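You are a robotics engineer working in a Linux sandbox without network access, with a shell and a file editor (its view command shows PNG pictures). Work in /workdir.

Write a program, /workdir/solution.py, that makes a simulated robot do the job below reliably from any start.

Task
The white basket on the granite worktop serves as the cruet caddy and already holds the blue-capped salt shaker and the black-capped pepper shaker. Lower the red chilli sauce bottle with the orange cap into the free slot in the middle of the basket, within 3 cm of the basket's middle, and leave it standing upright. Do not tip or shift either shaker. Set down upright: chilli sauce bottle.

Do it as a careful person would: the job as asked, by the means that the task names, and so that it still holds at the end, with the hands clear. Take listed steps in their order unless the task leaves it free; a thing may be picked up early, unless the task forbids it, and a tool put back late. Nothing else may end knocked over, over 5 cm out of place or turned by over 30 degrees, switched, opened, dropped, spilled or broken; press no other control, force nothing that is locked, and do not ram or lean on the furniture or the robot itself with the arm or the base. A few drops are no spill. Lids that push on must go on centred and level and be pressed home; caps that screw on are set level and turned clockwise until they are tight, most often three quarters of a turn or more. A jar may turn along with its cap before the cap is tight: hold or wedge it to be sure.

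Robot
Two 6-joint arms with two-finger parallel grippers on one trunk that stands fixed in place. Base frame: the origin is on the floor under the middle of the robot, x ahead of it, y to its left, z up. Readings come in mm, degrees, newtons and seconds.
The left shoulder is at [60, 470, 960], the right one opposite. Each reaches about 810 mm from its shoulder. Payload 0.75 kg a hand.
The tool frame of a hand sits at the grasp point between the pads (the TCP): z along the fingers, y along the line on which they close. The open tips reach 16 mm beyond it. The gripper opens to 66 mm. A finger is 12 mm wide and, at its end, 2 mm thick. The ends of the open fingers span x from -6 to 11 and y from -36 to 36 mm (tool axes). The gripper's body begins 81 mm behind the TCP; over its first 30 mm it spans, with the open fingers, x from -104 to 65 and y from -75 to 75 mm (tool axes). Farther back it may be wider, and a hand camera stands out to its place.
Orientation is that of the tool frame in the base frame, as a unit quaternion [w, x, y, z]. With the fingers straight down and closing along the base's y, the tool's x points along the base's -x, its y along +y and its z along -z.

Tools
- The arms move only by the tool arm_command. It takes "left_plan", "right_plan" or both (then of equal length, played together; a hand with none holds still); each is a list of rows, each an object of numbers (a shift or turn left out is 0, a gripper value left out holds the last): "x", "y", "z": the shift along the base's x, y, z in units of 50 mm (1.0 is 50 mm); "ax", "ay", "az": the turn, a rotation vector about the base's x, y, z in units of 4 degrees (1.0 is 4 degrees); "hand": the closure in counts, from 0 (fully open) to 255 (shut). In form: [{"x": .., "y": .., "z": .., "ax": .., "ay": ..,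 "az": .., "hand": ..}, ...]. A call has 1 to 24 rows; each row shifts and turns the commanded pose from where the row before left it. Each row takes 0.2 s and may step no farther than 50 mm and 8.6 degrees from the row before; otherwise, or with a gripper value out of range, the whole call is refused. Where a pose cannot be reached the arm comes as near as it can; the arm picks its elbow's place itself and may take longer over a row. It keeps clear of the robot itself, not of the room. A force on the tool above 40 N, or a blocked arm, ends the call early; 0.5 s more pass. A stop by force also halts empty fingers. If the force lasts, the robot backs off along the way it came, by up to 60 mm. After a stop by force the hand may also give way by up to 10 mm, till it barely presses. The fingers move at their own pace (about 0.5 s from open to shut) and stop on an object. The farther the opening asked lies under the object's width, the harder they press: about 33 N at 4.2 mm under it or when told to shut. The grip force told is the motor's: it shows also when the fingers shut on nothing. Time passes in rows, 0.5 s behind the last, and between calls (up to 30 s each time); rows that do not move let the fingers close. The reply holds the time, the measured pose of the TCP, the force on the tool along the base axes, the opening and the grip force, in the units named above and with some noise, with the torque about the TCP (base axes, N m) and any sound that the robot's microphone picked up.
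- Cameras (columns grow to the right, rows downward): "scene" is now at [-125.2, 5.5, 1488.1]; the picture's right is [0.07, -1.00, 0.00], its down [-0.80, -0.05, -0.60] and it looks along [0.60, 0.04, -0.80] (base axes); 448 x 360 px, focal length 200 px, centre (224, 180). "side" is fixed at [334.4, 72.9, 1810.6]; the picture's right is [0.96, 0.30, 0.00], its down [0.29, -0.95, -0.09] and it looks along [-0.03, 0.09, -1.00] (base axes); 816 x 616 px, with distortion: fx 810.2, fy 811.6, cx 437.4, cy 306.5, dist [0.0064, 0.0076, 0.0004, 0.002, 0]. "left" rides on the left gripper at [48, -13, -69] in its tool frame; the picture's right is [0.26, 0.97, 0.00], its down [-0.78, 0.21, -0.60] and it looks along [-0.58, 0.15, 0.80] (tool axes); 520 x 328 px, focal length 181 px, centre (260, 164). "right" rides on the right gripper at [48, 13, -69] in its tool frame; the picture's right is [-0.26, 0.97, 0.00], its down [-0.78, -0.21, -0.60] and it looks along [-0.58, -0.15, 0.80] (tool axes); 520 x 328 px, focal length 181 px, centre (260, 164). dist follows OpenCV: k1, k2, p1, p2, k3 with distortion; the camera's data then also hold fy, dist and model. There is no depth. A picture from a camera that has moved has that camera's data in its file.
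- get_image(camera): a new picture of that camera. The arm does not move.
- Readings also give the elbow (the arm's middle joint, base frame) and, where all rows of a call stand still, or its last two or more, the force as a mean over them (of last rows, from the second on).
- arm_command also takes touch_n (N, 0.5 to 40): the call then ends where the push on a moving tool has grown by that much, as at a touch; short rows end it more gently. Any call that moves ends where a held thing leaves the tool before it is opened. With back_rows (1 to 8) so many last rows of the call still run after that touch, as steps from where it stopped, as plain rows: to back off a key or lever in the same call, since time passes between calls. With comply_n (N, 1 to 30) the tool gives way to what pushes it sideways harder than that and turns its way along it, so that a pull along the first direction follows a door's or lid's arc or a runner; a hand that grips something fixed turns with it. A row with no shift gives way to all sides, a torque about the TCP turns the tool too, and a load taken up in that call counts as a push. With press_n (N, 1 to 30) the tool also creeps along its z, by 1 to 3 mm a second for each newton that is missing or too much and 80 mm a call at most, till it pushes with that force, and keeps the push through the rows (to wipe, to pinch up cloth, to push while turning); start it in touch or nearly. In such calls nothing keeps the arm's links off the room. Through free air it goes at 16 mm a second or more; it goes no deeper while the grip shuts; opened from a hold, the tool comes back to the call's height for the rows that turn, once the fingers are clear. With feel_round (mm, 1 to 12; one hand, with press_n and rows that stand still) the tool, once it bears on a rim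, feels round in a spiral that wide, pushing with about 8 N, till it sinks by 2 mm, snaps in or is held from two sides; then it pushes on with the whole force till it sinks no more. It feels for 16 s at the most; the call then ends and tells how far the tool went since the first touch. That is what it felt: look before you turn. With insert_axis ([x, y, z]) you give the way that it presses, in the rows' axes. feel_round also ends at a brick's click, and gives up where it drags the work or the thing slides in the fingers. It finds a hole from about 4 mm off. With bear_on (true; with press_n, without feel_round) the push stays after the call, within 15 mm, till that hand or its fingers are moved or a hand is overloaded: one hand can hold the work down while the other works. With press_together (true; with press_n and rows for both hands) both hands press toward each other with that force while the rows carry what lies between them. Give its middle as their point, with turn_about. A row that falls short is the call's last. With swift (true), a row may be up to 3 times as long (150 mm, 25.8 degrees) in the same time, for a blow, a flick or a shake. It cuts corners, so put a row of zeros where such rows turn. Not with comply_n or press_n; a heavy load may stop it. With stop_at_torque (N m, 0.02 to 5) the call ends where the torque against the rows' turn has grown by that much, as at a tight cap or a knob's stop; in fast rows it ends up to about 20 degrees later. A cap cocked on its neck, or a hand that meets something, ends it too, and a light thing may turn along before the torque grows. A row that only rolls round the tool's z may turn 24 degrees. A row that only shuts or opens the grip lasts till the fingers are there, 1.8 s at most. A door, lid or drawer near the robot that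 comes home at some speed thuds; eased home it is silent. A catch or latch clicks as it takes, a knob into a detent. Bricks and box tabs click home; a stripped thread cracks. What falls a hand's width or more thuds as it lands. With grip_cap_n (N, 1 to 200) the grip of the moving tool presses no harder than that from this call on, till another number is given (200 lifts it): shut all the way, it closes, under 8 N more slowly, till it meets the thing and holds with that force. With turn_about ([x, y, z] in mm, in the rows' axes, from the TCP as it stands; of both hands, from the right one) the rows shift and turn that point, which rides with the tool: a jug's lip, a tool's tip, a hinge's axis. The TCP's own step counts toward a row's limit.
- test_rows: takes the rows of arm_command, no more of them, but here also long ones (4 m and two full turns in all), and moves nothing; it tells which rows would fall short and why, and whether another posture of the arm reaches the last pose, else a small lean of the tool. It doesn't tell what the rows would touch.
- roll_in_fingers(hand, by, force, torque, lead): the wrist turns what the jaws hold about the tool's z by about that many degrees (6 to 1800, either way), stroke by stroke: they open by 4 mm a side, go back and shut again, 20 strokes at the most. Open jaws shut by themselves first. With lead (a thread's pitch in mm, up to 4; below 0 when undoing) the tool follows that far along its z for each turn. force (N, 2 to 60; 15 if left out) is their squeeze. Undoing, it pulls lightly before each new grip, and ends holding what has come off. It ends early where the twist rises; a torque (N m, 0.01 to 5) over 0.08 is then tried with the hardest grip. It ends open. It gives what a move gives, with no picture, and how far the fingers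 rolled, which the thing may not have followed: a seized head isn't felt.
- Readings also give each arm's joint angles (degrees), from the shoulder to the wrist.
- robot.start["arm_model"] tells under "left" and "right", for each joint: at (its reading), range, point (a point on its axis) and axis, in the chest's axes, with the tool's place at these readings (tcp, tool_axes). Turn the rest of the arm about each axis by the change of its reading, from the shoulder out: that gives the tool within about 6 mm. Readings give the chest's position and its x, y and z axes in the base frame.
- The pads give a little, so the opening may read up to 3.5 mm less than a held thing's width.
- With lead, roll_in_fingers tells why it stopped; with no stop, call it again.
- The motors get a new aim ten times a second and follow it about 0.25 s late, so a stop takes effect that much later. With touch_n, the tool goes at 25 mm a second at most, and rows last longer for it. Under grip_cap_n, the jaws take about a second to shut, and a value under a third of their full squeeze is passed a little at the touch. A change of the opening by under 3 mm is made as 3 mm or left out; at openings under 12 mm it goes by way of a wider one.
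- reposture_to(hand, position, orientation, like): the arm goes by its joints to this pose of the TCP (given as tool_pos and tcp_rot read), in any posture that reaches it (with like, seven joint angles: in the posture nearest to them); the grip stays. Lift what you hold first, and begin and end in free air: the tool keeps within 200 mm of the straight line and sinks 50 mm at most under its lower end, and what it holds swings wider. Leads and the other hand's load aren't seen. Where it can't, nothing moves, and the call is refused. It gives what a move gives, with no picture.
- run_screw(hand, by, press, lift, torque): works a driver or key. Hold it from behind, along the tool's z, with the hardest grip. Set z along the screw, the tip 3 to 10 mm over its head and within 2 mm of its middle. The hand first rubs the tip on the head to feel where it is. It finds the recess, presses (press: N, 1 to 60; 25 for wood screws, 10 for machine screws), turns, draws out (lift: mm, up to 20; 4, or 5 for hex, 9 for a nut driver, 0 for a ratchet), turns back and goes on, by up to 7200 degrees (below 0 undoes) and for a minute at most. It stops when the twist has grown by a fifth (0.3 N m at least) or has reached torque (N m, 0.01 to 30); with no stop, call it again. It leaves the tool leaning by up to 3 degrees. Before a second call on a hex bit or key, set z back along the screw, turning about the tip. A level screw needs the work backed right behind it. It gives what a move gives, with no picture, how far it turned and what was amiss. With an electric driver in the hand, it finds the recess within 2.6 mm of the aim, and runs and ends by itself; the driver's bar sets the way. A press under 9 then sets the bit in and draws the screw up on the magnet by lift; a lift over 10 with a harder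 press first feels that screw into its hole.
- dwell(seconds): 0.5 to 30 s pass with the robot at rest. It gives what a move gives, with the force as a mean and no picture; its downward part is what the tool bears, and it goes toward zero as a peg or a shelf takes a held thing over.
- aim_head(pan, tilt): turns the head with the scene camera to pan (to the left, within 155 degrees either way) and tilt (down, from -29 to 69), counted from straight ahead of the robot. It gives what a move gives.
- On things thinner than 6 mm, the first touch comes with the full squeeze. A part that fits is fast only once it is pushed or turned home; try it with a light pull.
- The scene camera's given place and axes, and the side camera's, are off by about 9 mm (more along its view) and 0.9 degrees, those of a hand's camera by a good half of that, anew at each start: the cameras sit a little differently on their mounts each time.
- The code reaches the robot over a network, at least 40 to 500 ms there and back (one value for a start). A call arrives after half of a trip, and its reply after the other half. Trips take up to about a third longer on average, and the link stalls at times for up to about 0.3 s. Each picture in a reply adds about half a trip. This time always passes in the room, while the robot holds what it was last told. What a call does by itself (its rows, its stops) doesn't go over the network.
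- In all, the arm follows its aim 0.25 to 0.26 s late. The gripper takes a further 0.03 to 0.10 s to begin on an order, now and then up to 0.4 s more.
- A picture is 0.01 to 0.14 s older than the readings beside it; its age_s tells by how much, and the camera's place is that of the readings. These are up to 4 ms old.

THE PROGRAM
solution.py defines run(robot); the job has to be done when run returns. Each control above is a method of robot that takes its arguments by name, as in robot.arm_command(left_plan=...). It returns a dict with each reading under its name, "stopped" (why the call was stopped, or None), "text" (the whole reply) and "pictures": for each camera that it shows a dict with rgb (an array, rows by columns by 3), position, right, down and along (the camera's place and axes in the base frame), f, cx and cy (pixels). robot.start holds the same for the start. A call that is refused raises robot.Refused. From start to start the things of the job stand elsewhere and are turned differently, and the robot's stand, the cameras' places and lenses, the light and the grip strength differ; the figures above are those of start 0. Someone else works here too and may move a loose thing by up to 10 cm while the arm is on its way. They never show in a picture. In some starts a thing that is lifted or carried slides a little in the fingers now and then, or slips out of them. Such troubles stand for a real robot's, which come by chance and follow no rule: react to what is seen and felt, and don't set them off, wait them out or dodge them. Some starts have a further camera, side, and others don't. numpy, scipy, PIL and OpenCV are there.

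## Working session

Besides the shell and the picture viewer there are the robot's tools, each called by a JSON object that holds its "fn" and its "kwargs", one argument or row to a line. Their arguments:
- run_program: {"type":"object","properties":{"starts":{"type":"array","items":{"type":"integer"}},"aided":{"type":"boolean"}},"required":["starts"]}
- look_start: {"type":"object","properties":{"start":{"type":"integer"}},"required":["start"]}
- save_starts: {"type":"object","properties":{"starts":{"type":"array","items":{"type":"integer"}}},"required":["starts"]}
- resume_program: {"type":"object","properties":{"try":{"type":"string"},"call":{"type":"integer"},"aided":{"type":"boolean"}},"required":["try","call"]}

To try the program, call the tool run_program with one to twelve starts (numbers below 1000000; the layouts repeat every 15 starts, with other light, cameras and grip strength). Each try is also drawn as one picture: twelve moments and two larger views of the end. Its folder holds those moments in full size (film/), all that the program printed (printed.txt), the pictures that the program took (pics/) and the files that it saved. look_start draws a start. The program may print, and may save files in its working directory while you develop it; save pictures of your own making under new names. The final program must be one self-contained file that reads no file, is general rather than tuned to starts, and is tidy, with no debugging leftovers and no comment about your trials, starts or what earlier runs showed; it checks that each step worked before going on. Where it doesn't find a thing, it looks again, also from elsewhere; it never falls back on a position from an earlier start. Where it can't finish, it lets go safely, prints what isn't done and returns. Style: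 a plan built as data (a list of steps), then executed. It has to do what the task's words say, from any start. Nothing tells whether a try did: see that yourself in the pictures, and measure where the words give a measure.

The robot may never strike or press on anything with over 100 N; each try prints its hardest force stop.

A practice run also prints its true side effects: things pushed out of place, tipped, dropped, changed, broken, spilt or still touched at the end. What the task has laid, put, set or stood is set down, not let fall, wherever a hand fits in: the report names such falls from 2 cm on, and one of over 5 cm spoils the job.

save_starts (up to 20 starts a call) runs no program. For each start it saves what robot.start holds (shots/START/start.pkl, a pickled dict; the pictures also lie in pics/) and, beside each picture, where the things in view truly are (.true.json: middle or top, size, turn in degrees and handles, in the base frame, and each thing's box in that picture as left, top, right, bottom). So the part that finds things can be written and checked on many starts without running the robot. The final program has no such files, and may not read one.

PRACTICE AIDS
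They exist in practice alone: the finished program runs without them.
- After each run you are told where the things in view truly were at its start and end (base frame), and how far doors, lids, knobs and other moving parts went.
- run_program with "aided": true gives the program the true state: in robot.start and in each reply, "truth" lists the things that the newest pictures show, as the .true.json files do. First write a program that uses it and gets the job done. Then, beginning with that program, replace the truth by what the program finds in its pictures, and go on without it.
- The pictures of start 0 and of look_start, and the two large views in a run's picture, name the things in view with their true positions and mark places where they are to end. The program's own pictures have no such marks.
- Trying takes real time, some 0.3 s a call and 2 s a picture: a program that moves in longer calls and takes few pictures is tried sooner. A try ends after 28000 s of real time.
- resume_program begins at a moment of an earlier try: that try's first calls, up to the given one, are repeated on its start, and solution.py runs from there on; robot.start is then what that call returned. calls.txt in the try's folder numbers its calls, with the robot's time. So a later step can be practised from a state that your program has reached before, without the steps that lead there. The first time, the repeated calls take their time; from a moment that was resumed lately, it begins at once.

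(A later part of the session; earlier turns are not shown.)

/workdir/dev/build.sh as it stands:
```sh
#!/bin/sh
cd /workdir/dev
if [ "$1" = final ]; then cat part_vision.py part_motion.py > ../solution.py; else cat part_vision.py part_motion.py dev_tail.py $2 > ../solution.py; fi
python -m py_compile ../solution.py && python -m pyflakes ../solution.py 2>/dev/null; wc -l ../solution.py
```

View /tmp/m24.png

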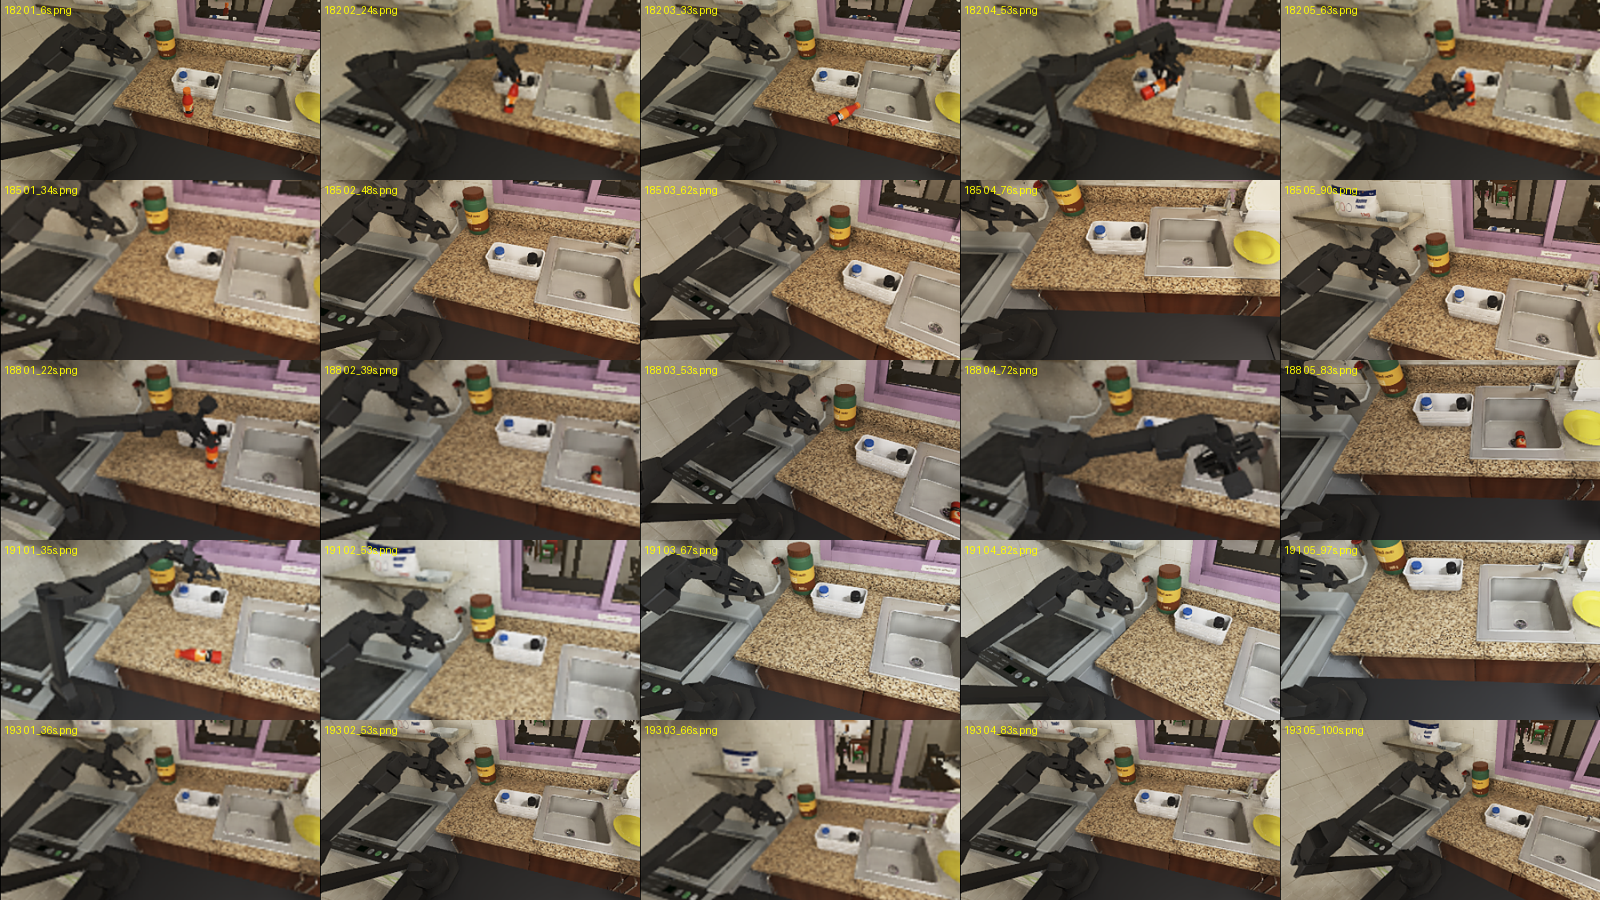

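```bash
cd /workdir/dev; ./build.sh final; cd ..; md5sum solution.py; diff dev/solution_022.py solution.py; grep -n "pickle\|open(\|PRELUDE\|truth" solution.py; awk 'length>120' solution.py | wc -l
```

```text
1136 ../solution.py
dcad5f9fbebaf340c3c5c491fb363906  solution.py
729a730,734
>     def before_slot(self, side):
>         """The place on the worktop before the middle of the basket's long side that faces this point."""
>         across = np.copysign(BEFORE_SLOT, in_basket_axes(self.basket, side)[1])
>         return at_height(self.basket.origin + across * self.basket.axes[:, 1], WORKTOP)
> 
824c829,832
<     """Chooses the grip that keeps the hand off the basket and the whole way in reach."""
---
>     """Chooses the grip that keeps the hand off the basket and the whole way in reach.
> 
>     A toppled bottle is to be stood up before the basket, away from the worktop's edges.
>     """
827,828c835,836
<     if job.stand is None or lean < STANDING and not is_in_basket(job.basket, job.surveyed):
<         job.stand = at_height(job.surveyed, WORKTOP)
---
>     stands_free = lean < STANDING and not is_in_basket(job.basket, job.surveyed)
>     job.stand = at_height(job.surveyed, WORKTOP) if stands_free else job.before_slot(SHOULDER)
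916,918c924,925
<     job.basket = job.basket.shifted(level(job.bottle.origin - job.surveyed))
<     if np.linalg.norm(level(job.stand - job.surveyed)) < 1:
<         job.stand = at_height(job.bottle.origin, WORKTOP)
---
>     shift = level(job.bottle.origin - job.surveyed)  # from the far view to the hand's own
>     job.basket, job.stand = job.basket.shifted(shift), job.stand + shift
945c952
<         place = job.basket.origin + np.copysign(BEFORE_SLOT, across) * job.basket.axes[:, 1]
---
>         place = job.before_slot(job.foot)
0
```

{"fn": "run_program", "kwargs": {
  "starts": [1010,1011,1012,1013,1014,1015,1016,1017,1018,1019]
}}

```text
start 1010: the program ran to its end; ended at 55 s after 45 calls; force stops 0; side effects: none; picture: runs/025_start1010/film.png
truly, at the start (base frame, mm): chilli sauce bottle middle [333.0, 118.0, 964.0], turned 83.0 degrees; white basket top [478.0, 195.0, 884.0], turned -90.0 degrees; salt shaker middle [478.0, 270.0, 932.0], turned -90.0 degrees; pepper shaker middle [478.0, 120.0, 932.0], turned -90.0 degrees; yellow plate middle [480.0, -420.0, 895.0], turned -90.0 degrees; lemon reamer middle [480.0, -615.0, 915.0], turned -90.0 degrees; lid middle [333.0, 118.0, 1043.0], turned 83.0 degrees; salt flip cap middle [476.0, 270.0, 982.0], turned to -0.0 degrees (shut 0.0, open 125.0); steel scourer middle [375.0, -685.0, 896.0], turned -90.0 degrees; pepper flip cap middle [476.0, 120.0, 982.0], turned to -0.0 degrees (shut 0.0, open 125.0); white basket middle [478.0, 195.0, 925.0], turned -90.0 degrees; yellow cup middle [420.0, -795.0, 905.0], turned -90.0 degrees; plate stand middle [720.0, -520.0, 948.0], turned -90.0 degrees; patterned plate middle [754.0, -520.0, 1003.0], turned -90.0 degrees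; tap spout middle [668.0, -239.0, 968.0], turned to 0.0 degrees (shut -25.0, open 20.0); tap lever middle [740.0, -330.0, 997.0], turned to -0.0 degrees (shut 0.0, open 28.0)
truly, at the end (base frame, mm): chilli sauce bottle middle [480.0, 193.0, 968.0], turned 101.0 degrees; white basket top [478.0, 195.0, 884.0], turned -90.0 degrees; salt shaker middle [478.0, 270.0, 932.0], turned -90.0 degrees; pepper shaker middle [478.0, 120.0, 932.0], turned -90.0 degrees; yellow plate middle [480.0, -420.0, 895.0], turned -90.0 degrees; lemon reamer middle [480.0, -615.0, 915.0], turned -90.0 degrees; steel scourer middle [375.0, -685.0, 896.0], turned -90.0 degrees; salt flip cap middle [476.0, 270.0, 982.0], turned to -0.0 degrees (shut 0.0, open 125.0); lid middle [480.0, 193.0, 1047.0], turned 101.0 degrees; yellow cup middle [420.0, -795.0, 905.0], turned -90.0 degrees; plate stand middle [720.0, -520.0, 948.0], turned -90.0 degrees; patterned plate middle [754.0, -520.0, 1003.0], turned -90.0 degrees; tap spout middle [668.0, -239.0, 968.0], turned to 0.0 degrees (shut -25.0, open 20.0); tap lever middle [740.0, -330.0, 997.0], turned to -0.0 degrees (shut 0.0, open 28.0); white basket middle [478.0, 195.0, 925.0], turned -90.0 degrees; pepper flip cap middle [476.0, 120.0, 982.0], turned to -0.0 degrees (shut 0.0, open 125.0)
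truly, parts that move: salt flip cap turns from 0 (shut) to 125 (open) degrees: -0 at the start, -0 to -0 on the way, -0 at the end; pepper flip cap turns from 0 (shut) to 125 (open) degrees: -0 at the start, -0 to -0 on the way, -0 at the end; tap spout turns from -25 (shut) to 20 (open) degrees: 0 at the start, 0 to 0 on the way, 0 at the end; tap lever turns from 0 (shut) to 28 (open) degrees: -0 at the start, -0 to -0 on the way, -0 at the end
The bottle stands upright between the shakers, 2 mm from the basket's middle.

start 1011: the program ran to its end; ended at 75 s after 49 calls; force stops 0; side effects: none; picture: runs/025_start1011/film.png
truly, at the start (base frame, mm): chilli sauce bottle middle [387.0, 119.0, 964.0], turned -141.0 degrees; white basket top [552.0, 195.0, 884.0], turned -90.0 degrees; salt shaker middle [552.0, 270.0, 932.0], turned -90.0 degrees; pepper shaker middle [552.0, 120.0, 932.0], turned -90.0 degrees; lid middle [387.0, 119.0, 1043.0], turned -141.0 degrees; salt flip cap middle [550.0, 270.0, 982.0], turned to -0.0 degrees (shut 0.0, open 125.0); white basket middle [552.0, 195.0, 925.0], turned -90.0 degrees; pepper flip cap middle [550.0, 120.0, 982.0], turned to -0.0 degrees (shut 0.0, open 125.0); lid middle [745.0, 495.0, 1102.0], turned -95.0 degrees; oats jar middle [745.0, 495.0, 996.0], turned -95.0 degrees; tap spout middle [668.0, -239.0, 968.0], turned to 0.0 degrees (shut -25.0, open 20.0)
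truly, at the end (base frame, mm): chilli sauce bottle middle [548.0, 195.0, 968.0], turned -125.0 degrees; white basket top [552.0, 195.0, 884.0], turned -90.0 degrees; salt shaker middle [552.0, 270.0, 932.0], turned -90.0 degrees; pepper shaker middle [552.0, 120.0, 932.0], turned -90.0 degrees; yellow plate middle [480.0, -420.0, 895.0], turned -90.0 degrees; lemon reamer middle [480.0, -615.0, 915.0], turned -90.0 degrees; salt flip cap middle [550.0, 270.0, 982.0], turned to -0.0 degrees (shut 0.0, open 125.0); lid middle [548.0, 195.0, 1047.0], turned -125.0 degrees; steel scourer middle [375.0, -685.0, 896.0], turned -90.0 degrees; tap spout middle [668.0, -239.0, 968.0], turned to 0.0 degrees (shut -25.0, open 20.0); white basket middle [552.0, 195.0, 925.0], turned -90.0 degrees; pepper flip cap middle [550.0, 120.0, 982.0], turned to -0.0 degrees (shut 0.0, open 125.0); tap lever middle [740.0, -330.0, 997.0], turned to -0.0 degrees (shut 0.0, open 28.0)
truly, parts that move: salt flip cap turns from 0 (shut) to 125 (open) degrees: -0 at the start, -0 to -0 on the way, -0 at the end; pepper flip cap turns from 0 (shut) to 125 (open) degrees: -0 at the start, -0 to -0 on the way, -0 at the end; tap spout turns from -25 (shut) to 20 (open) degrees: 0 at the start, 0 to 0 on the way, 0 at the end; tap lever turns from 0 (shut) to 28 (open) degrees: -0 at the start, -0 to -0 on the way, -0 at the end
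The bottle stands upright between the shakers, 3 mm from the basket's middle.

start 1012: the program ran to its end; ended at 58 s after 47 calls; force stops 0; side effects: none; picture: runs/025_start1012/film.png
truly, at the start (base frame, mm): chilli sauce bottle middle [346.0, 204.0, 964.0], turned 168.0 degrees; white basket top [505.0, 145.0, 884.0], turned -90.0 degrees; salt shaker middle [505.0, 220.0, 932.0], turned -90.0 degrees; pepper shaker middle [505.0, 70.0, 932.0], turned -90.0 degrees; lid middle [346.0, 204.0, 1043.0], turned 168.0 degrees; yellow plate middle [480.0, -470.0, 895.0], turned -90.0 degrees; salt flip cap middle [503.0, 220.0, 982.0], turned to -0.0 degrees (shut 0.0, open 125.0); lemon reamer middle [480.0, -665.0, 915.0], turned -90.0 degrees; steel scourer middle [375.0, -735.0, 896.0], turned -90.0 degrees; pepper flip cap middle [503.0, 70.0, 982.0], turned to -0.0 degrees (shut 0.0, open 125.0); white basket middle [505.0, 145.0, 925.0], turned -90.0 degrees; tap spout middle [668.0, -289.0, 968.0], turned to 0.0 degrees (shut -25.0, open 20.0); tap lever middle [740.0, -380.0, 997.0], turned to -0.0 degrees (shut 0.0, open 28.0); plate stand middle [720.0, -570.0, 948.0], turned -90.0 degrees; patterned plate middle [754.0, -570.0, 1003.0], turned -90.0 degrees; yellow cup middle [420.0, -845.0, 905.0], turned -90.0 degrees
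truly, at the end (base frame, mm): chilli sauce bottle middle [507.0, 147.0, 968.0], turned 176.0 degrees; white basket top [505.0, 145.0, 884.0], turned -90.0 degrees; salt shaker middle [505.0, 220.0, 932.0], turned -90.0 degrees; pepper shaker middle [505.0, 70.0, 932.0], turned -90.0 degrees; yellow plate middle [480.0, -470.0, 895.0], turned -90.0 degrees; lemon reamer middle [480.0, -665.0, 915.0], turned -90.0 degrees; steel scourer middle [375.0, -735.0, 896.0], turned -90.0 degrees; tap spout middle [668.0, -289.0, 968.0], turned to 0.0 degrees (shut -25.0, open 20.0); salt flip cap middle [503.0, 220.0, 982.0], turned to -0.0 degrees (shut 0.0, open 125.0); lid middle [507.0, 147.0, 1047.0], turned 176.0 degrees; tap lever middle [740.0, -380.0, 997.0], turned to -0.0 degrees (shut 0.0, open 28.0); plate stand middle [720.0, -570.0, 948.0], turned -90.0 degrees; patterned plate middle [754.0, -570.0, 1003.0], turned -90.0 degrees; yellow cup middle [420.0, -845.0, 905.0], turned -90.0 degrees; white basket middle [505.0, 145.0, 925.0], turned -90.0 degrees; pepper flip cap middle [503.0, 70.0, 982.0], turned to -0.0 degrees (shut 0.0, open 125.0)
truly, parts that move: salt flip cap turns from 0 (shut) to 125 (open) degrees: -0 at the start, -0 to -0 on the way, -0 at the end; pepper flip cap turns from 0 (shut) to 125 (open) degrees: -0 at the start, -0 to -0 on the way, -0 at the end; tap spout turns from -25 (shut) to 20 (open) degrees: 0 at the start, 0 to 0 on the way, 0 at the end; tap lever turns from 0 (shut) to 28 (open) degrees: -0 at the start, -0 to -0 on the way, -0 at the end
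The bottle stands upright between the shakers, 2 mm from the basket's middle.

start 1013: the program ran to its end; ended at 72 s after 48 calls; force stops 0; side effects: none; picture: runs/025_start1013/film.png
truly, at the start (base frame, mm): chilli sauce bottle middle [408.0, 134.0, 964.0], turned -165.0 degrees; white basket top [542.0, 195.0, 884.0], turned -90.0 degrees; salt shaker middle [542.0, 270.0, 932.0], turned -90.0 degrees; pepper shaker middle [542.0, 120.0, 932.0], turned -90.0 degrees; yellow plate middle [480.0, -420.0, 895.0], turned -90.0 degrees; lemon reamer middle [480.0, -615.0, 915.0], turned -90.0 degrees; lid middle [408.0, 134.0, 1043.0], turned -165.0 degrees; salt flip cap middle [540.0, 270.0, 982.0], turned to -0.0 degrees (shut 0.0, open 125.0); steel scourer middle [375.0, -685.0, 896.0], turned -90.0 degrees; white basket middle [542.0, 195.0, 925.0], turned -90.0 degrees; pepper flip cap middle [540.0, 120.0, 982.0], turned to -0.0 degrees (shut 0.0, open 125.0); yellow cup middle [420.0, -795.0, 905.0], turned -90.0 degrees; plate stand middle [720.0, -520.0, 948.0], turned -90.0 degrees; patterned plate middle [754.0, -520.0, 1003.0], turned -90.0 degrees; tap spout middle [668.0, -239.0, 968.0], turned to 0.0 degrees (shut -25.0, open 20.0); tap lever middle [740.0, -330.0, 997.0], turned to -0.0 degrees (shut 0.0, open 28.0)
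truly, at the end (base frame, mm): chilli sauce bottle middle [537.0, 198.0, 968.0], turned -150.0 degrees; white basket top [542.0, 195.0, 884.0], turned -90.0 degrees; salt shaker middle [542.0, 270.0, 932.0], turned -90.0 degrees; pepper shaker middle [542.0, 120.0, 932.0], turned -90.0 degrees; yellow plate middle [480.0, -420.0, 895.0], turned -90.0 degrees; lemon reamer middle [480.0, -615.0, 915.0], turned -90.0 degrees; steel scourer middle [375.0, -685.0, 896.0], turned -90.0 degrees; salt flip cap middle [540.0, 270.0, 982.0], turned to -0.0 degrees (shut 0.0, open 125.0); lid middle [537.0, 198.0, 1047.0], turned -150.0 degrees; yellow cup middle [420.0, -795.0, 905.0], turned -90.0 degrees; plate stand middle [720.0, -520.0, 948.0], turned -90.0 degrees; patterned plate middle [754.0, -520.0, 1003.0], turned -90.0 degrees; tap spout middle [668.0, -239.0, 968.0], turned to 0.0 degrees (shut -25.0, open 20.0); tap lever middle [740.0, -330.0, 997.0], turned to -0.0 degrees (shut 0.0, open 28.0); white basket middle [542.0, 195.0, 925.0], turned -90.0 degrees; pepper flip cap middle [540.0, 120.0, 982.0], turned to -0.0 degrees (shut 0.0, open 125.0)
truly, parts that move: salt flip cap turns from 0 (shut) to 125 (open) degrees: -0 at the start, -0 to -0 on the way, -0 at the end; pepper flip cap turns from 0 (shut) to 125 (open) degrees: -0 at the start, -0 to -0 on the way, -0 at the end; tap spout turns from -25 (shut) to 20 (open) degrees: 0 at the start, 0 to 0 on the way, 0 at the end; tap lever turns from 0 (shut) to 28 (open) degrees: -0 at the start, -0 to -0 on the way, -0 at the end
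The bottle stands upright between the shakers, 5 mm from the basket's middle.

start 1014: the program ran to its end; ended at 115 s after 101 calls; force stops 0; side effects: none; picture: runs/025_start1014/film.png
truly, at the start (base frame, mm): chilli sauce bottle middle [416.0, 157.0, 964.0], turned 54.0 degrees; white basket top [548.0, 195.0, 884.0], turned -90.0 degrees; salt shaker middle [548.0, 270.0, 932.0], turned -90.0 degrees; pepper shaker middle [548.0, 120.0, 932.0], turned -90.0 degrees; salt flip cap middle [546.0, 270.0, 982.0], turned to -0.0 degrees (shut 0.0, open 125.0); lid middle [416.0, 157.0, 1043.0], turned 54.0 degrees; white basket middle [548.0, 195.0, 925.0], turned -90.0 degrees; pepper flip cap middle [546.0, 120.0, 982.0], turned to -0.0 degrees (shut 0.0, open 125.0); lid middle [745.0, 495.0, 1102.0], turned -95.0 degrees; oats jar middle [745.0, 495.0, 996.0], turned -95.0 degrees
truly, at the end (base frame, mm): chilli sauce bottle middle [548.0, 195.0, 968.0], turned 63.0 degrees; white basket top [548.0, 195.0, 884.0], turned -90.0 degrees; salt shaker middle [548.0, 270.0, 932.0], turned -90.0 degrees; pepper shaker middle [548.0, 120.0, 932.0], turned -90.0 degrees; yellow plate middle [480.0, -420.0, 895.0], turned -90.0 degrees; lemon reamer middle [480.0, -615.0, 915.0], turned -90.0 degrees; steel scourer middle [375.0, -685.0, 896.0], turned -90.0 degrees; salt flip cap middle [546.0, 270.0, 982.0], turned to -0.0 degrees (shut 0.0, open 125.0); lid middle [548.0, 195.0, 1047.0], turned 63.0 degrees; tap spout middle [668.0, -239.0, 968.0], turned to 0.0 degrees (shut -25.0, open 20.0); white basket middle [548.0, 195.0, 925.0], turned -90.0 degrees; pepper flip cap middle [546.0, 120.0, 982.0], turned to -0.0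 degrees (shut 0.0, open 125.0); tap lever middle [740.0, -330.0, 997.0], turned to -0.0 degrees (shut 0.0, open 28.0); yellow cup middle [420.0, -795.0, 905.0], turned -90.0 degrees; patterned plate middle [753.0, -520.0, 1003.0], turned -90.0 degrees; plate stand middle [720.0, -520.0, 948.0], turned -90.0 degrees
truly, parts that move: salt flip cap turns from 0 (shut) to 125 (open) degrees: -0 at the start, -0 to -0 on the way, -0 at the end; pepper flip cap turns from 0 (shut) to 125 (open) degrees: -0 at the start, -0 to -0 on the way, -0 at the end; tap spout turns from -25 (shut) to 20 (open) degrees: 0 at the start, 0 to 0 on the way, 0 at the end; tap lever turns from 0 (shut) to 28 (open) degrees: -0 at the start, -0 to -0 on the way, -0 at the end
Couldn't keep a firm hold: the cap sits 21 mm off the middle of the pads.
Couldn't carry it up to the basket: stopped in row 5 (left hand): the held thing left the tool; the commanded pose is now the measured one.
The bottle stands upright between the shakers, 1 mm from the basket's middle.

start 1015: the program ran to its end; ended at 52 s after 42 calls; force stops 0; side effects: none; picture: runs/025_start1015/film.png
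truly, at the start (base frame, mm): chilli sauce bottle middle [357.0, 185.0, 964.0], turned -58.0 degrees; white basket top [501.0, 145.0, 884.0], turned -90.0 degrees; salt shaker middle [501.0, 220.0, 932.0], turned -90.0 degrees; pepper shaker middle [501.0, 70.0, 932.0], turned -90.0 degrees; yellow plate middle [480.0, -470.0, 895.0], turned -90.0 degrees; lid middle [357.0, 185.0, 1043.0], turned -58.0 degrees; lemon reamer middle [480.0, -665.0, 915.0], turned -90.0 degrees; salt flip cap middle [499.0, 220.0, 982.0], turned to -0.0 degrees (shut 0.0, open 125.0); steel scourer middle [375.0, -735.0, 896.0], turned -90.0 degrees; tap spout middle [668.0, -289.0, 968.0], turned to 0.0 degrees (shut -25.0, open 20.0); white basket middle [501.0, 145.0, 925.0], turned -90.0 degrees; tap lever middle [740.0, -380.0, 997.0], turned to -0.0 degrees (shut 0.0, open 28.0); plate stand middle [720.0, -570.0, 948.0], turned -90.0 degrees; patterned plate middle [754.0, -570.0, 1003.0], turned -90.0 degrees; lid middle [745.0, 445.0, 1102.0], turned -95.0 degrees; oats jar middle [745.0, 445.0, 996.0], turned -95.0 degrees
truly, at the end (base frame, mm): chilli sauce bottle middle [502.0, 145.0, 968.0], turned -50.0 degrees; white basket top [501.0, 145.0, 884.0], turned -90.0 degrees; salt shaker middle [501.0, 220.0, 932.0], turned -90.0 degrees; pepper shaker middle [501.0, 70.0, 932.0], turned -90.0 degrees; yellow plate middle [480.0, -470.0, 895.0], turned -90.0 degrees; lemon reamer middle [480.0, -665.0, 915.0], turned -90.0 degrees; steel scourer middle [375.0, -735.0, 896.0], turned -90.0 degrees; tap spout middle [668.0, -289.0, 968.0], turned to 0.0 degrees (shut -25.0, open 20.0); salt flip cap middle [499.0, 220.0, 982.0], turned to -0.0 degrees (shut 0.0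, open 125.0); lid middle [502.0, 145.0, 1047.0], turned -50.0 degrees; tap lever middle [740.0, -380.0, 997.0], turned to -0.0 degrees (shut 0.0, open 28.0); plate stand middle [720.0, -570.0, 948.0], turned -90.0 degrees; patterned plate middle [754.0, -570.0, 1003.0], turned -90.0 degrees; yellow cup middle [420.0, -845.0, 905.0], turned -90.0 degrees; white basket middle [501.0, 145.0, 925.0], turned -90.0 degrees; pepper flip cap middle [499.0, 70.0, 982.0], turned to -0.0 degrees (shut 0.0, open 125.0)
truly, parts that move: salt flip cap turns from 0 (shut) to 125 (open) degrees: -0 at the start, -0 to -0 on the way, -0 at the end; tap spout turns from -25 (shut) to 20 (open) degrees: 0 at the start, 0 to 0 on the way, 0 at the end; tap lever turns from 0 (shut) to 28 (open) degrees: -0 at the start, -0 to -0 on the way, -0 at the end; pepper flip cap turns from 0 (shut) to 125 (open) degrees: -0 at the start, -0 to -0 on the way, -0 at the end
The bottle stands upright between the shakers, 0 mm from the basket's middle.

start 1016: the program ran to its end; ended at 74 s after 61 calls; force stops 0; side effects: none; picture: runs/025_start1016/film.png
truly, at the start (base frame, mm): chilli sauce bottle middle [495.0, 64.0, 964.0], turned 66.0 degrees; white basket top [639.0, 221.0, 884.0], turned -90.0 degrees; salt shaker middle [639.0, 296.0, 932.0], turned -90.0 degrees; pepper shaker middle [639.0, 146.0, 932.0], turned -90.0 degrees; lid middle [495.0, 64.0, 1043.0], turned 66.0 degrees; salt flip cap middle [637.0, 296.0, 982.0], turned to -0.0 degrees (shut 0.0, open 125.0); pepper flip cap middle [637.0, 146.0, 982.0], turned to -0.0 degrees (shut 0.0, open 125.0); white basket middle [639.0, 221.0, 925.0], turned -90.0 degrees
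truly, at the end (base frame, mm): chilli sauce bottle middle [633.0, 230.0, 968.0], turned 86.0 degrees; white basket top [639.0, 221.0, 884.0], turned -90.0 degrees; salt shaker middle [639.0, 296.0, 932.0], turned -90.0 degrees; pepper shaker middle [639.0, 146.0, 932.0], turned -90.0 degrees; yellow plate middle [480.0, -470.0, 895.0], turned -90.0 degrees; lemon reamer middle [480.0, -665.0, 915.0], turned -90.0 degrees; tap spout middle [668.0, -289.0, 968.0], turned to 0.0 degrees (shut -25.0, open 20.0); lid middle [633.0, 230.0, 1047.0], turned 86.0 degrees; salt flip cap middle [637.0, 296.0, 982.0], turned to -0.0 degrees (shut 0.0, open 125.0); steel scourer middle [375.0, -735.0, 896.0], turned -90.0 degrees; tap lever middle [740.0, -380.0, 997.0], turned to -0.0 degrees (shut 0.0, open 28.0)
truly, parts that move: salt flip cap turns from 0 (shut) to 125 (open) degrees: -0 at the start, -0 to -0 on the way, -0 at the end; pepper flip cap turns from 0 (shut) to 125 (open) degrees: -0 at the start, -0 to -0 on the way, -0 at the end; tap spout turns from -25 (shut) to 20 (open) degrees: 0 at the start, 0 to 0 on the way, 0 at the end; tap lever turns from 0 (shut) to 28 (open) degrees: -0 at the start, -0 to -0 on the way, -0 at the end; left sliding window slides from 0 (shut) to 380 (open) mm: 0 at the start, 0 to 0 on the way, 0 at the end; left window catch slides from 0 (shut) to 12 (open) mm: -0 at the start, -0 to -0 on the way, -0 at the end; washer water tap turns from 0 (shut) to 90 (open) degrees: 0 at the start, 0 to 0 on the way, 0 at the end
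The bottle stands upright between the shakers, 12 mm from the basket's middle.

start 1017: the program ran to its end; ended at 60 s after 41 calls; force stops 0; side effects: none; picture: runs/025_start1017/film.png
truly, at the start (base frame, mm): chilli sauce bottle middle [292.0, 236.0, 964.0], turned -67.0 degrees; white basket top [539.0, 245.0, 884.0], turned -90.0 degrees; salt shaker middle [539.0, 320.0, 932.0], turned -90.0 degrees; pepper shaker middle [539.0, 170.0, 932.0], turned -90.0 degrees; lemon reamer middle [480.0, -565.0, 915.0], turned -90.0 degrees; yellow plate middle [480.0, -370.0, 895.0], turned -90.0 degrees; steel scourer middle [375.0, -635.0, 896.0], turned -90.0 degrees; lid middle [292.0, 236.0, 1043.0], turned -67.0 degrees; salt flip cap middle [537.0, 320.0, 982.0], turned to -0.0 degrees (shut 0.0, open 125.0); yellow cup middle [420.0, -745.0, 905.0], turned -90.0 degrees; white basket middle [539.0, 245.0, 925.0], turned -90.0 degrees; plate stand middle [720.0, -470.0, 948.0], turned -90.0 degrees; pepper flip cap middle [537.0, 170.0, 982.0], turned to -0.0 degrees (shut 0.0, open 125.0); patterned plate middle [754.0, -470.0, 1003.0], turned -90.0 degrees; vinegar bottle middle [565.0, -815.0, 1004.0], turned -110.0 degrees; tap lever middle [740.0, -280.0, 997.0], turned to -0.0 degrees (shut 0.0, open 28.0)
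truly, at the end (base frame, mm): chilli sauce bottle middle [540.0, 246.0, 968.0], turned -47.0 degrees; white basket top [539.0, 245.0, 884.0], turned -90.0 degrees; salt shaker middle [539.0, 320.0, 932.0], turned -90.0 degrees; pepper shaker middle [539.0, 170.0, 932.0], turned -90.0 degrees; lemon reamer middle [480.0, -565.0, 915.0], turned -90.0 degrees; yellow plate middle [480.0, -370.0, 895.0], turned -90.0 degrees; steel scourer middle [375.0, -635.0, 896.0], turned -90.0 degrees; yellow cup middle [420.0, -745.0, 905.0], turned -90.0 degrees; lid middle [540.0, 246.0, 1047.0], turned -47.0 degrees; salt flip cap middle [537.0, 320.0, 982.0], turned to -0.0 degrees (shut 0.0, open 125.0); plate stand middle [720.0, -470.0, 948.0], turned -90.0 degrees; patterned plate middle [754.0, -470.0, 1003.0], turned -90.0 degrees; vinegar bottle middle [565.0, -815.0, 1004.0], turned -110.0 degrees; pepper flip cap middle [537.0, 170.0, 982.0], turned to -0.0 degrees (shut 0.0, open 125.0); tap lever middle [740.0, -280.0, 997.0], turned to -0.0 degrees (shut 0.0, open 28.0); tap spout middle [668.0, -189.0, 968.0], turned to 0.0 degrees (shut -25.0, open 20.0)
truly, parts that move: salt flip cap turns from 0 (shut) to 125 (open) degrees: -0 at the start, -0 to -0 on the way, -0 at the end; pepper flip cap turns from 0 (shut) to 125 (open) degrees: -0 at the start, -0 to -0 on the way, -0 at the end; tap lever turns from 0 (shut) to 28 (open) degrees: -0 at the start, -0 to -0 on the way, -0 at the end; tap spout turns from -25 (shut) to 20 (open) degrees: 0 at the start, 0 to 0 on the way, 0 at the end
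The bottle stands upright between the shakers, 1 mm from the basket's middle.

start 1018: the program ran to its end; ended at 85 s after 49 calls; force stops 0; side effects: none; picture: runs/025_start1018/film.png
truly, at the start (base frame, mm): chilli sauce bottle middle [385.0, 124.0, 964.0], turned 151.0 degrees; white basket top [496.0, 195.0, 884.0], turned -90.0 degrees; salt shaker middle [496.0, 270.0, 932.0], turned -90.0 degrees; pepper shaker middle [496.0, 120.0, 932.0], turned -90.0 degrees; lid middle [385.0, 124.0, 1043.0], turned 151.0 degrees; salt flip cap middle [494.0, 270.0, 982.0], turned to -0.0 degrees (shut 0.0, open 125.0); pepper flip cap middle [494.0, 120.0, 982.0], turned to -0.0 degrees (shut 0.0, open 125.0); white basket middle [496.0, 195.0, 925.0], turned -90.0 degrees; tap spout middle [668.0, -239.0, 968.0], turned to 0.0 degrees (shut -25.0, open 20.0)
truly, at the end (base frame, mm): chilli sauce bottle middle [498.0, 193.0, 968.0], turned 165.0 degrees; white basket top [496.0, 195.0, 884.0], turned -90.0 degrees; salt shaker middle [496.0, 270.0, 932.0], turned -90.0 degrees; pepper shaker middle [496.0, 120.0, 932.0], turned -90.0 degrees; yellow plate middle [480.0, -420.0, 895.0], turned -90.0 degrees; salt flip cap middle [494.0, 270.0, 982.0], turned to -0.0 degrees (shut 0.0, open 125.0); lid middle [498.0, 193.0, 1047.0], turned 165.0 degrees; lemon reamer middle [480.0, -615.0, 915.0], turned -90.0 degrees; steel scourer middle [375.0, -685.0, 896.0], turned -90.0 degrees; white basket middle [496.0, 195.0, 925.0], turned -90.0 degrees; pepper flip cap middle [494.0, 120.0, 982.0], turned to -0.0 degrees (shut 0.0, open 125.0); tap spout middle [668.0, -239.0, 968.0], turned to 0.0 degrees (shut -25.0, open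 20.0); tap lever middle [740.0, -330.0, 997.0], turned to -0.0 degrees (shut 0.0, open 28.0)
truly, parts that move: salt flip cap turns from 0 (shut) to 125 (open) degrees: -0 at the start, -0 to -0 on the way, -0 at the end; pepper flip cap turns from 0 (shut) to 125 (open) degrees: -0 at the start, -0 to -0 on the way, -0 at the end; tap spout turns from -25 (shut) to 20 (open) degrees: 0 at the start, 0 to 0 on the way, 0 at the end; tap lever turns from 0 (shut) to 28 (open) degrees: -0 at the start, -0 to -0 on the way, -0 at the end
The bottle stands upright between the shakers, 3 mm from the basket's middle.

start 1019: the program ran to its end; ended at 81 s after 63 calls; force stops 0; side effects: none; picture: runs/025_start1019/film.png
truly, at the start (base frame, mm): chilli sauce bottle middle [336.0, 210.0, 964.0], turned -83.0 degrees; white basket top [528.0, 145.0, 884.0], turned -90.0 degrees; salt shaker middle [528.0, 220.0, 932.0], turned -90.0 degrees; pepper shaker middle [528.0, 70.0, 932.0], turned -90.0 degrees; lid middle [336.0, 210.0, 1043.0], turned -83.0 degrees; yellow plate middle [480.0, -470.0, 895.0], turned -90.0 degrees; salt flip cap middle [526.0, 220.0, 982.0], turned to -0.0 degrees (shut 0.0, open 125.0); lemon reamer middle [480.0, -665.0, 915.0], turned -90.0 degrees; steel scourer middle [375.0, -735.0, 896.0], turned -90.0 degrees; white basket middle [528.0, 145.0, 925.0], turned -90.0 degrees; pepper flip cap middle [526.0, 70.0, 982.0], turned to -0.0 degrees (shut 0.0, open 125.0); tap spout middle [668.0, -289.0, 968.0], turned to 0.0 degrees (shut -25.0, open 20.0); tap lever middle [740.0, -380.0, 997.0], turned to -0.0 degrees (shut 0.0, open 28.0); plate stand middle [720.0, -570.0, 948.0], turned -90.0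 degrees; patterned plate middle [754.0, -570.0, 1003.0], turned -90.0 degrees; lid middle [745.0, 445.0, 1102.0], turned -95.0 degrees
truly, at the end (base frame, mm): chilli sauce bottle middle [532.0, 147.0, 968.0], turned -73.0 degrees; white basket top [528.0, 145.0, 884.0], turned -90.0 degrees; salt shaker middle [528.0, 220.0, 932.0], turned -90.0 degrees; pepper shaker middle [528.0, 70.0, 932.0], turned -90.0 degrees; yellow plate middle [480.0, -470.0, 895.0], turned -90.0 degrees; lemon reamer middle [480.0, -665.0, 915.0], turned -90.0 degrees; steel scourer middle [375.0, -735.0, 896.0], turned -90.0 degrees; tap spout middle [668.0, -289.0, 968.0], turned to 0.0 degrees (shut -25.0, open 20.0); salt flip cap middle [526.0, 220.0, 982.0], turned to -0.0 degrees (shut 0.0, open 125.0); tap lever middle [740.0, -380.0, 997.0], turned to -0.0 degrees (shut 0.0, open 28.0); plate stand middle [720.0, -570.0, 948.0], turned -90.0 degrees; lid middle [532.0, 147.0, 1047.0], turned -73.0 degrees; patterned plate middle [754.0, -570.0, 1003.0], turned -90.0 degrees; yellow cup middle [420.0, -845.0, 905.0], turned -90.0 degrees; white basket middle [528.0, 145.0, 925.0], turned -90.0 degrees
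truly, parts that move: salt flip cap turns from 0 (shut) to 125 (open) degrees: -0 at the start, -0 to -0 on the way, -0 at the end; pepper flip cap turns from 0 (shut) to 125 (open) degrees: -0 at the start, -0 to -0 on the way, -0 at the end; tap spout turns from -25 (shut) to 20 (open) degrees: 0 at the start, 0 to 0 on the way, 0 at the end; tap lever turns from 0 (shut) to 28 (open) degrees: -0 at the start, -0 to -0 on the way, -0 at the end
Couldn't keep a firm hold: the cap sits 21 mm off the middle of the pads.
The bottle stands upright between the shakers, 3 mm from the basket's middle.
```

```bash
cd /workdir/runs; python3 -c "
from PIL import Image, ImageDraw
import glob
W=Image.new('RGB',(1600,600))
for i,s in enumerate(range(1010,1020)):
    f=sorted(glob.glob(f'025_start{s}/pics/*_scene.png'))[-1]
    im=Image.open(f).convert('RGB').crop((100,60,292,240)).resize((320,300),Image.LANCZOS)
    ImageDraw.Draw(im).text((4,4),str(s),fill=(255,255,0))
    W.paste(im,((i%5)*320,(i//5)*300))
W.save('/tmp/m25.png')
"; cd ..; md5sum solution.py runs/025_start1019/solution.py
```

```text
dcad5f9fbebaf340c3c5c491fb363906  solution.py
dcad5f9fbebaf340c3c5c491fb363906  runs/025_start1019/solution.py
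```

View /tmp/m25.png

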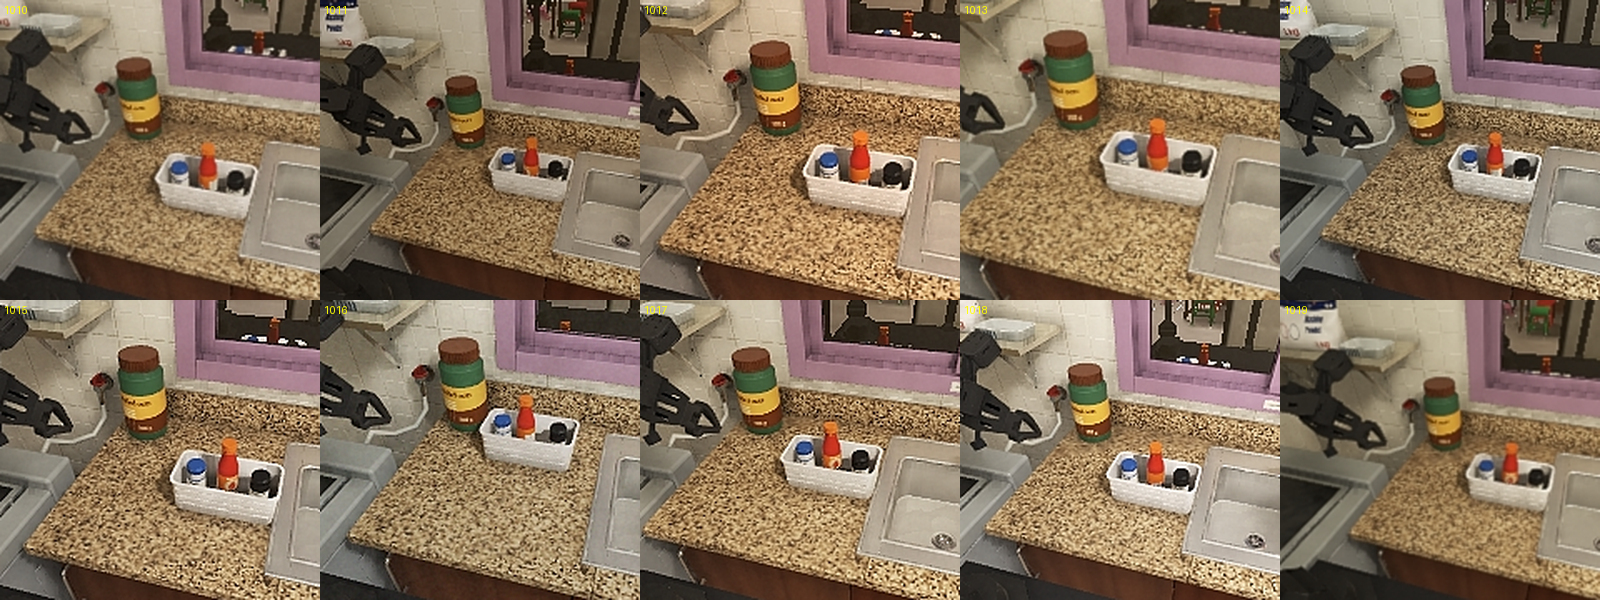

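View /workdir/runs/025_start1014/film.png

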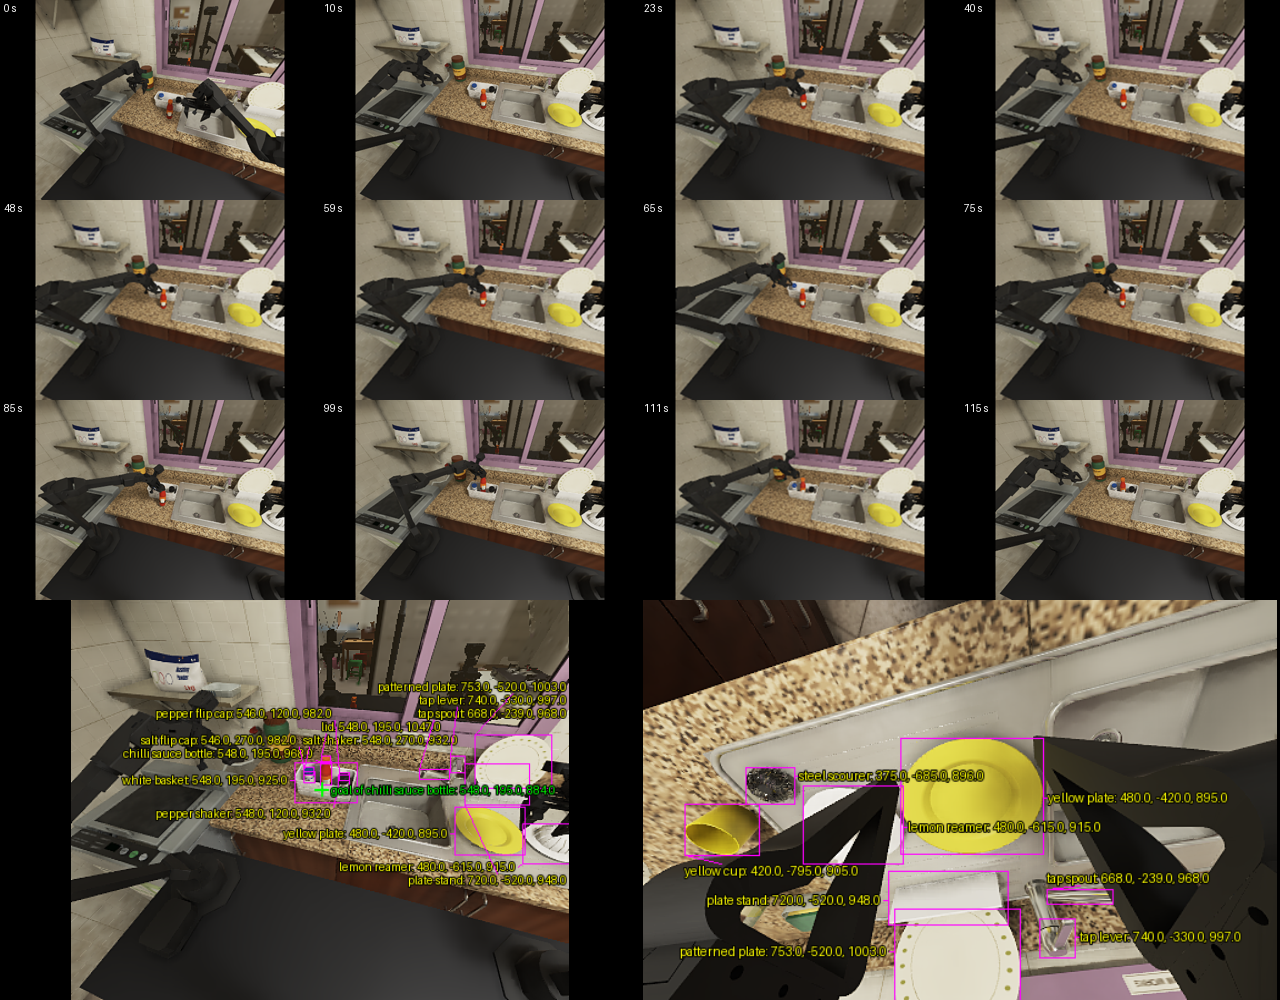

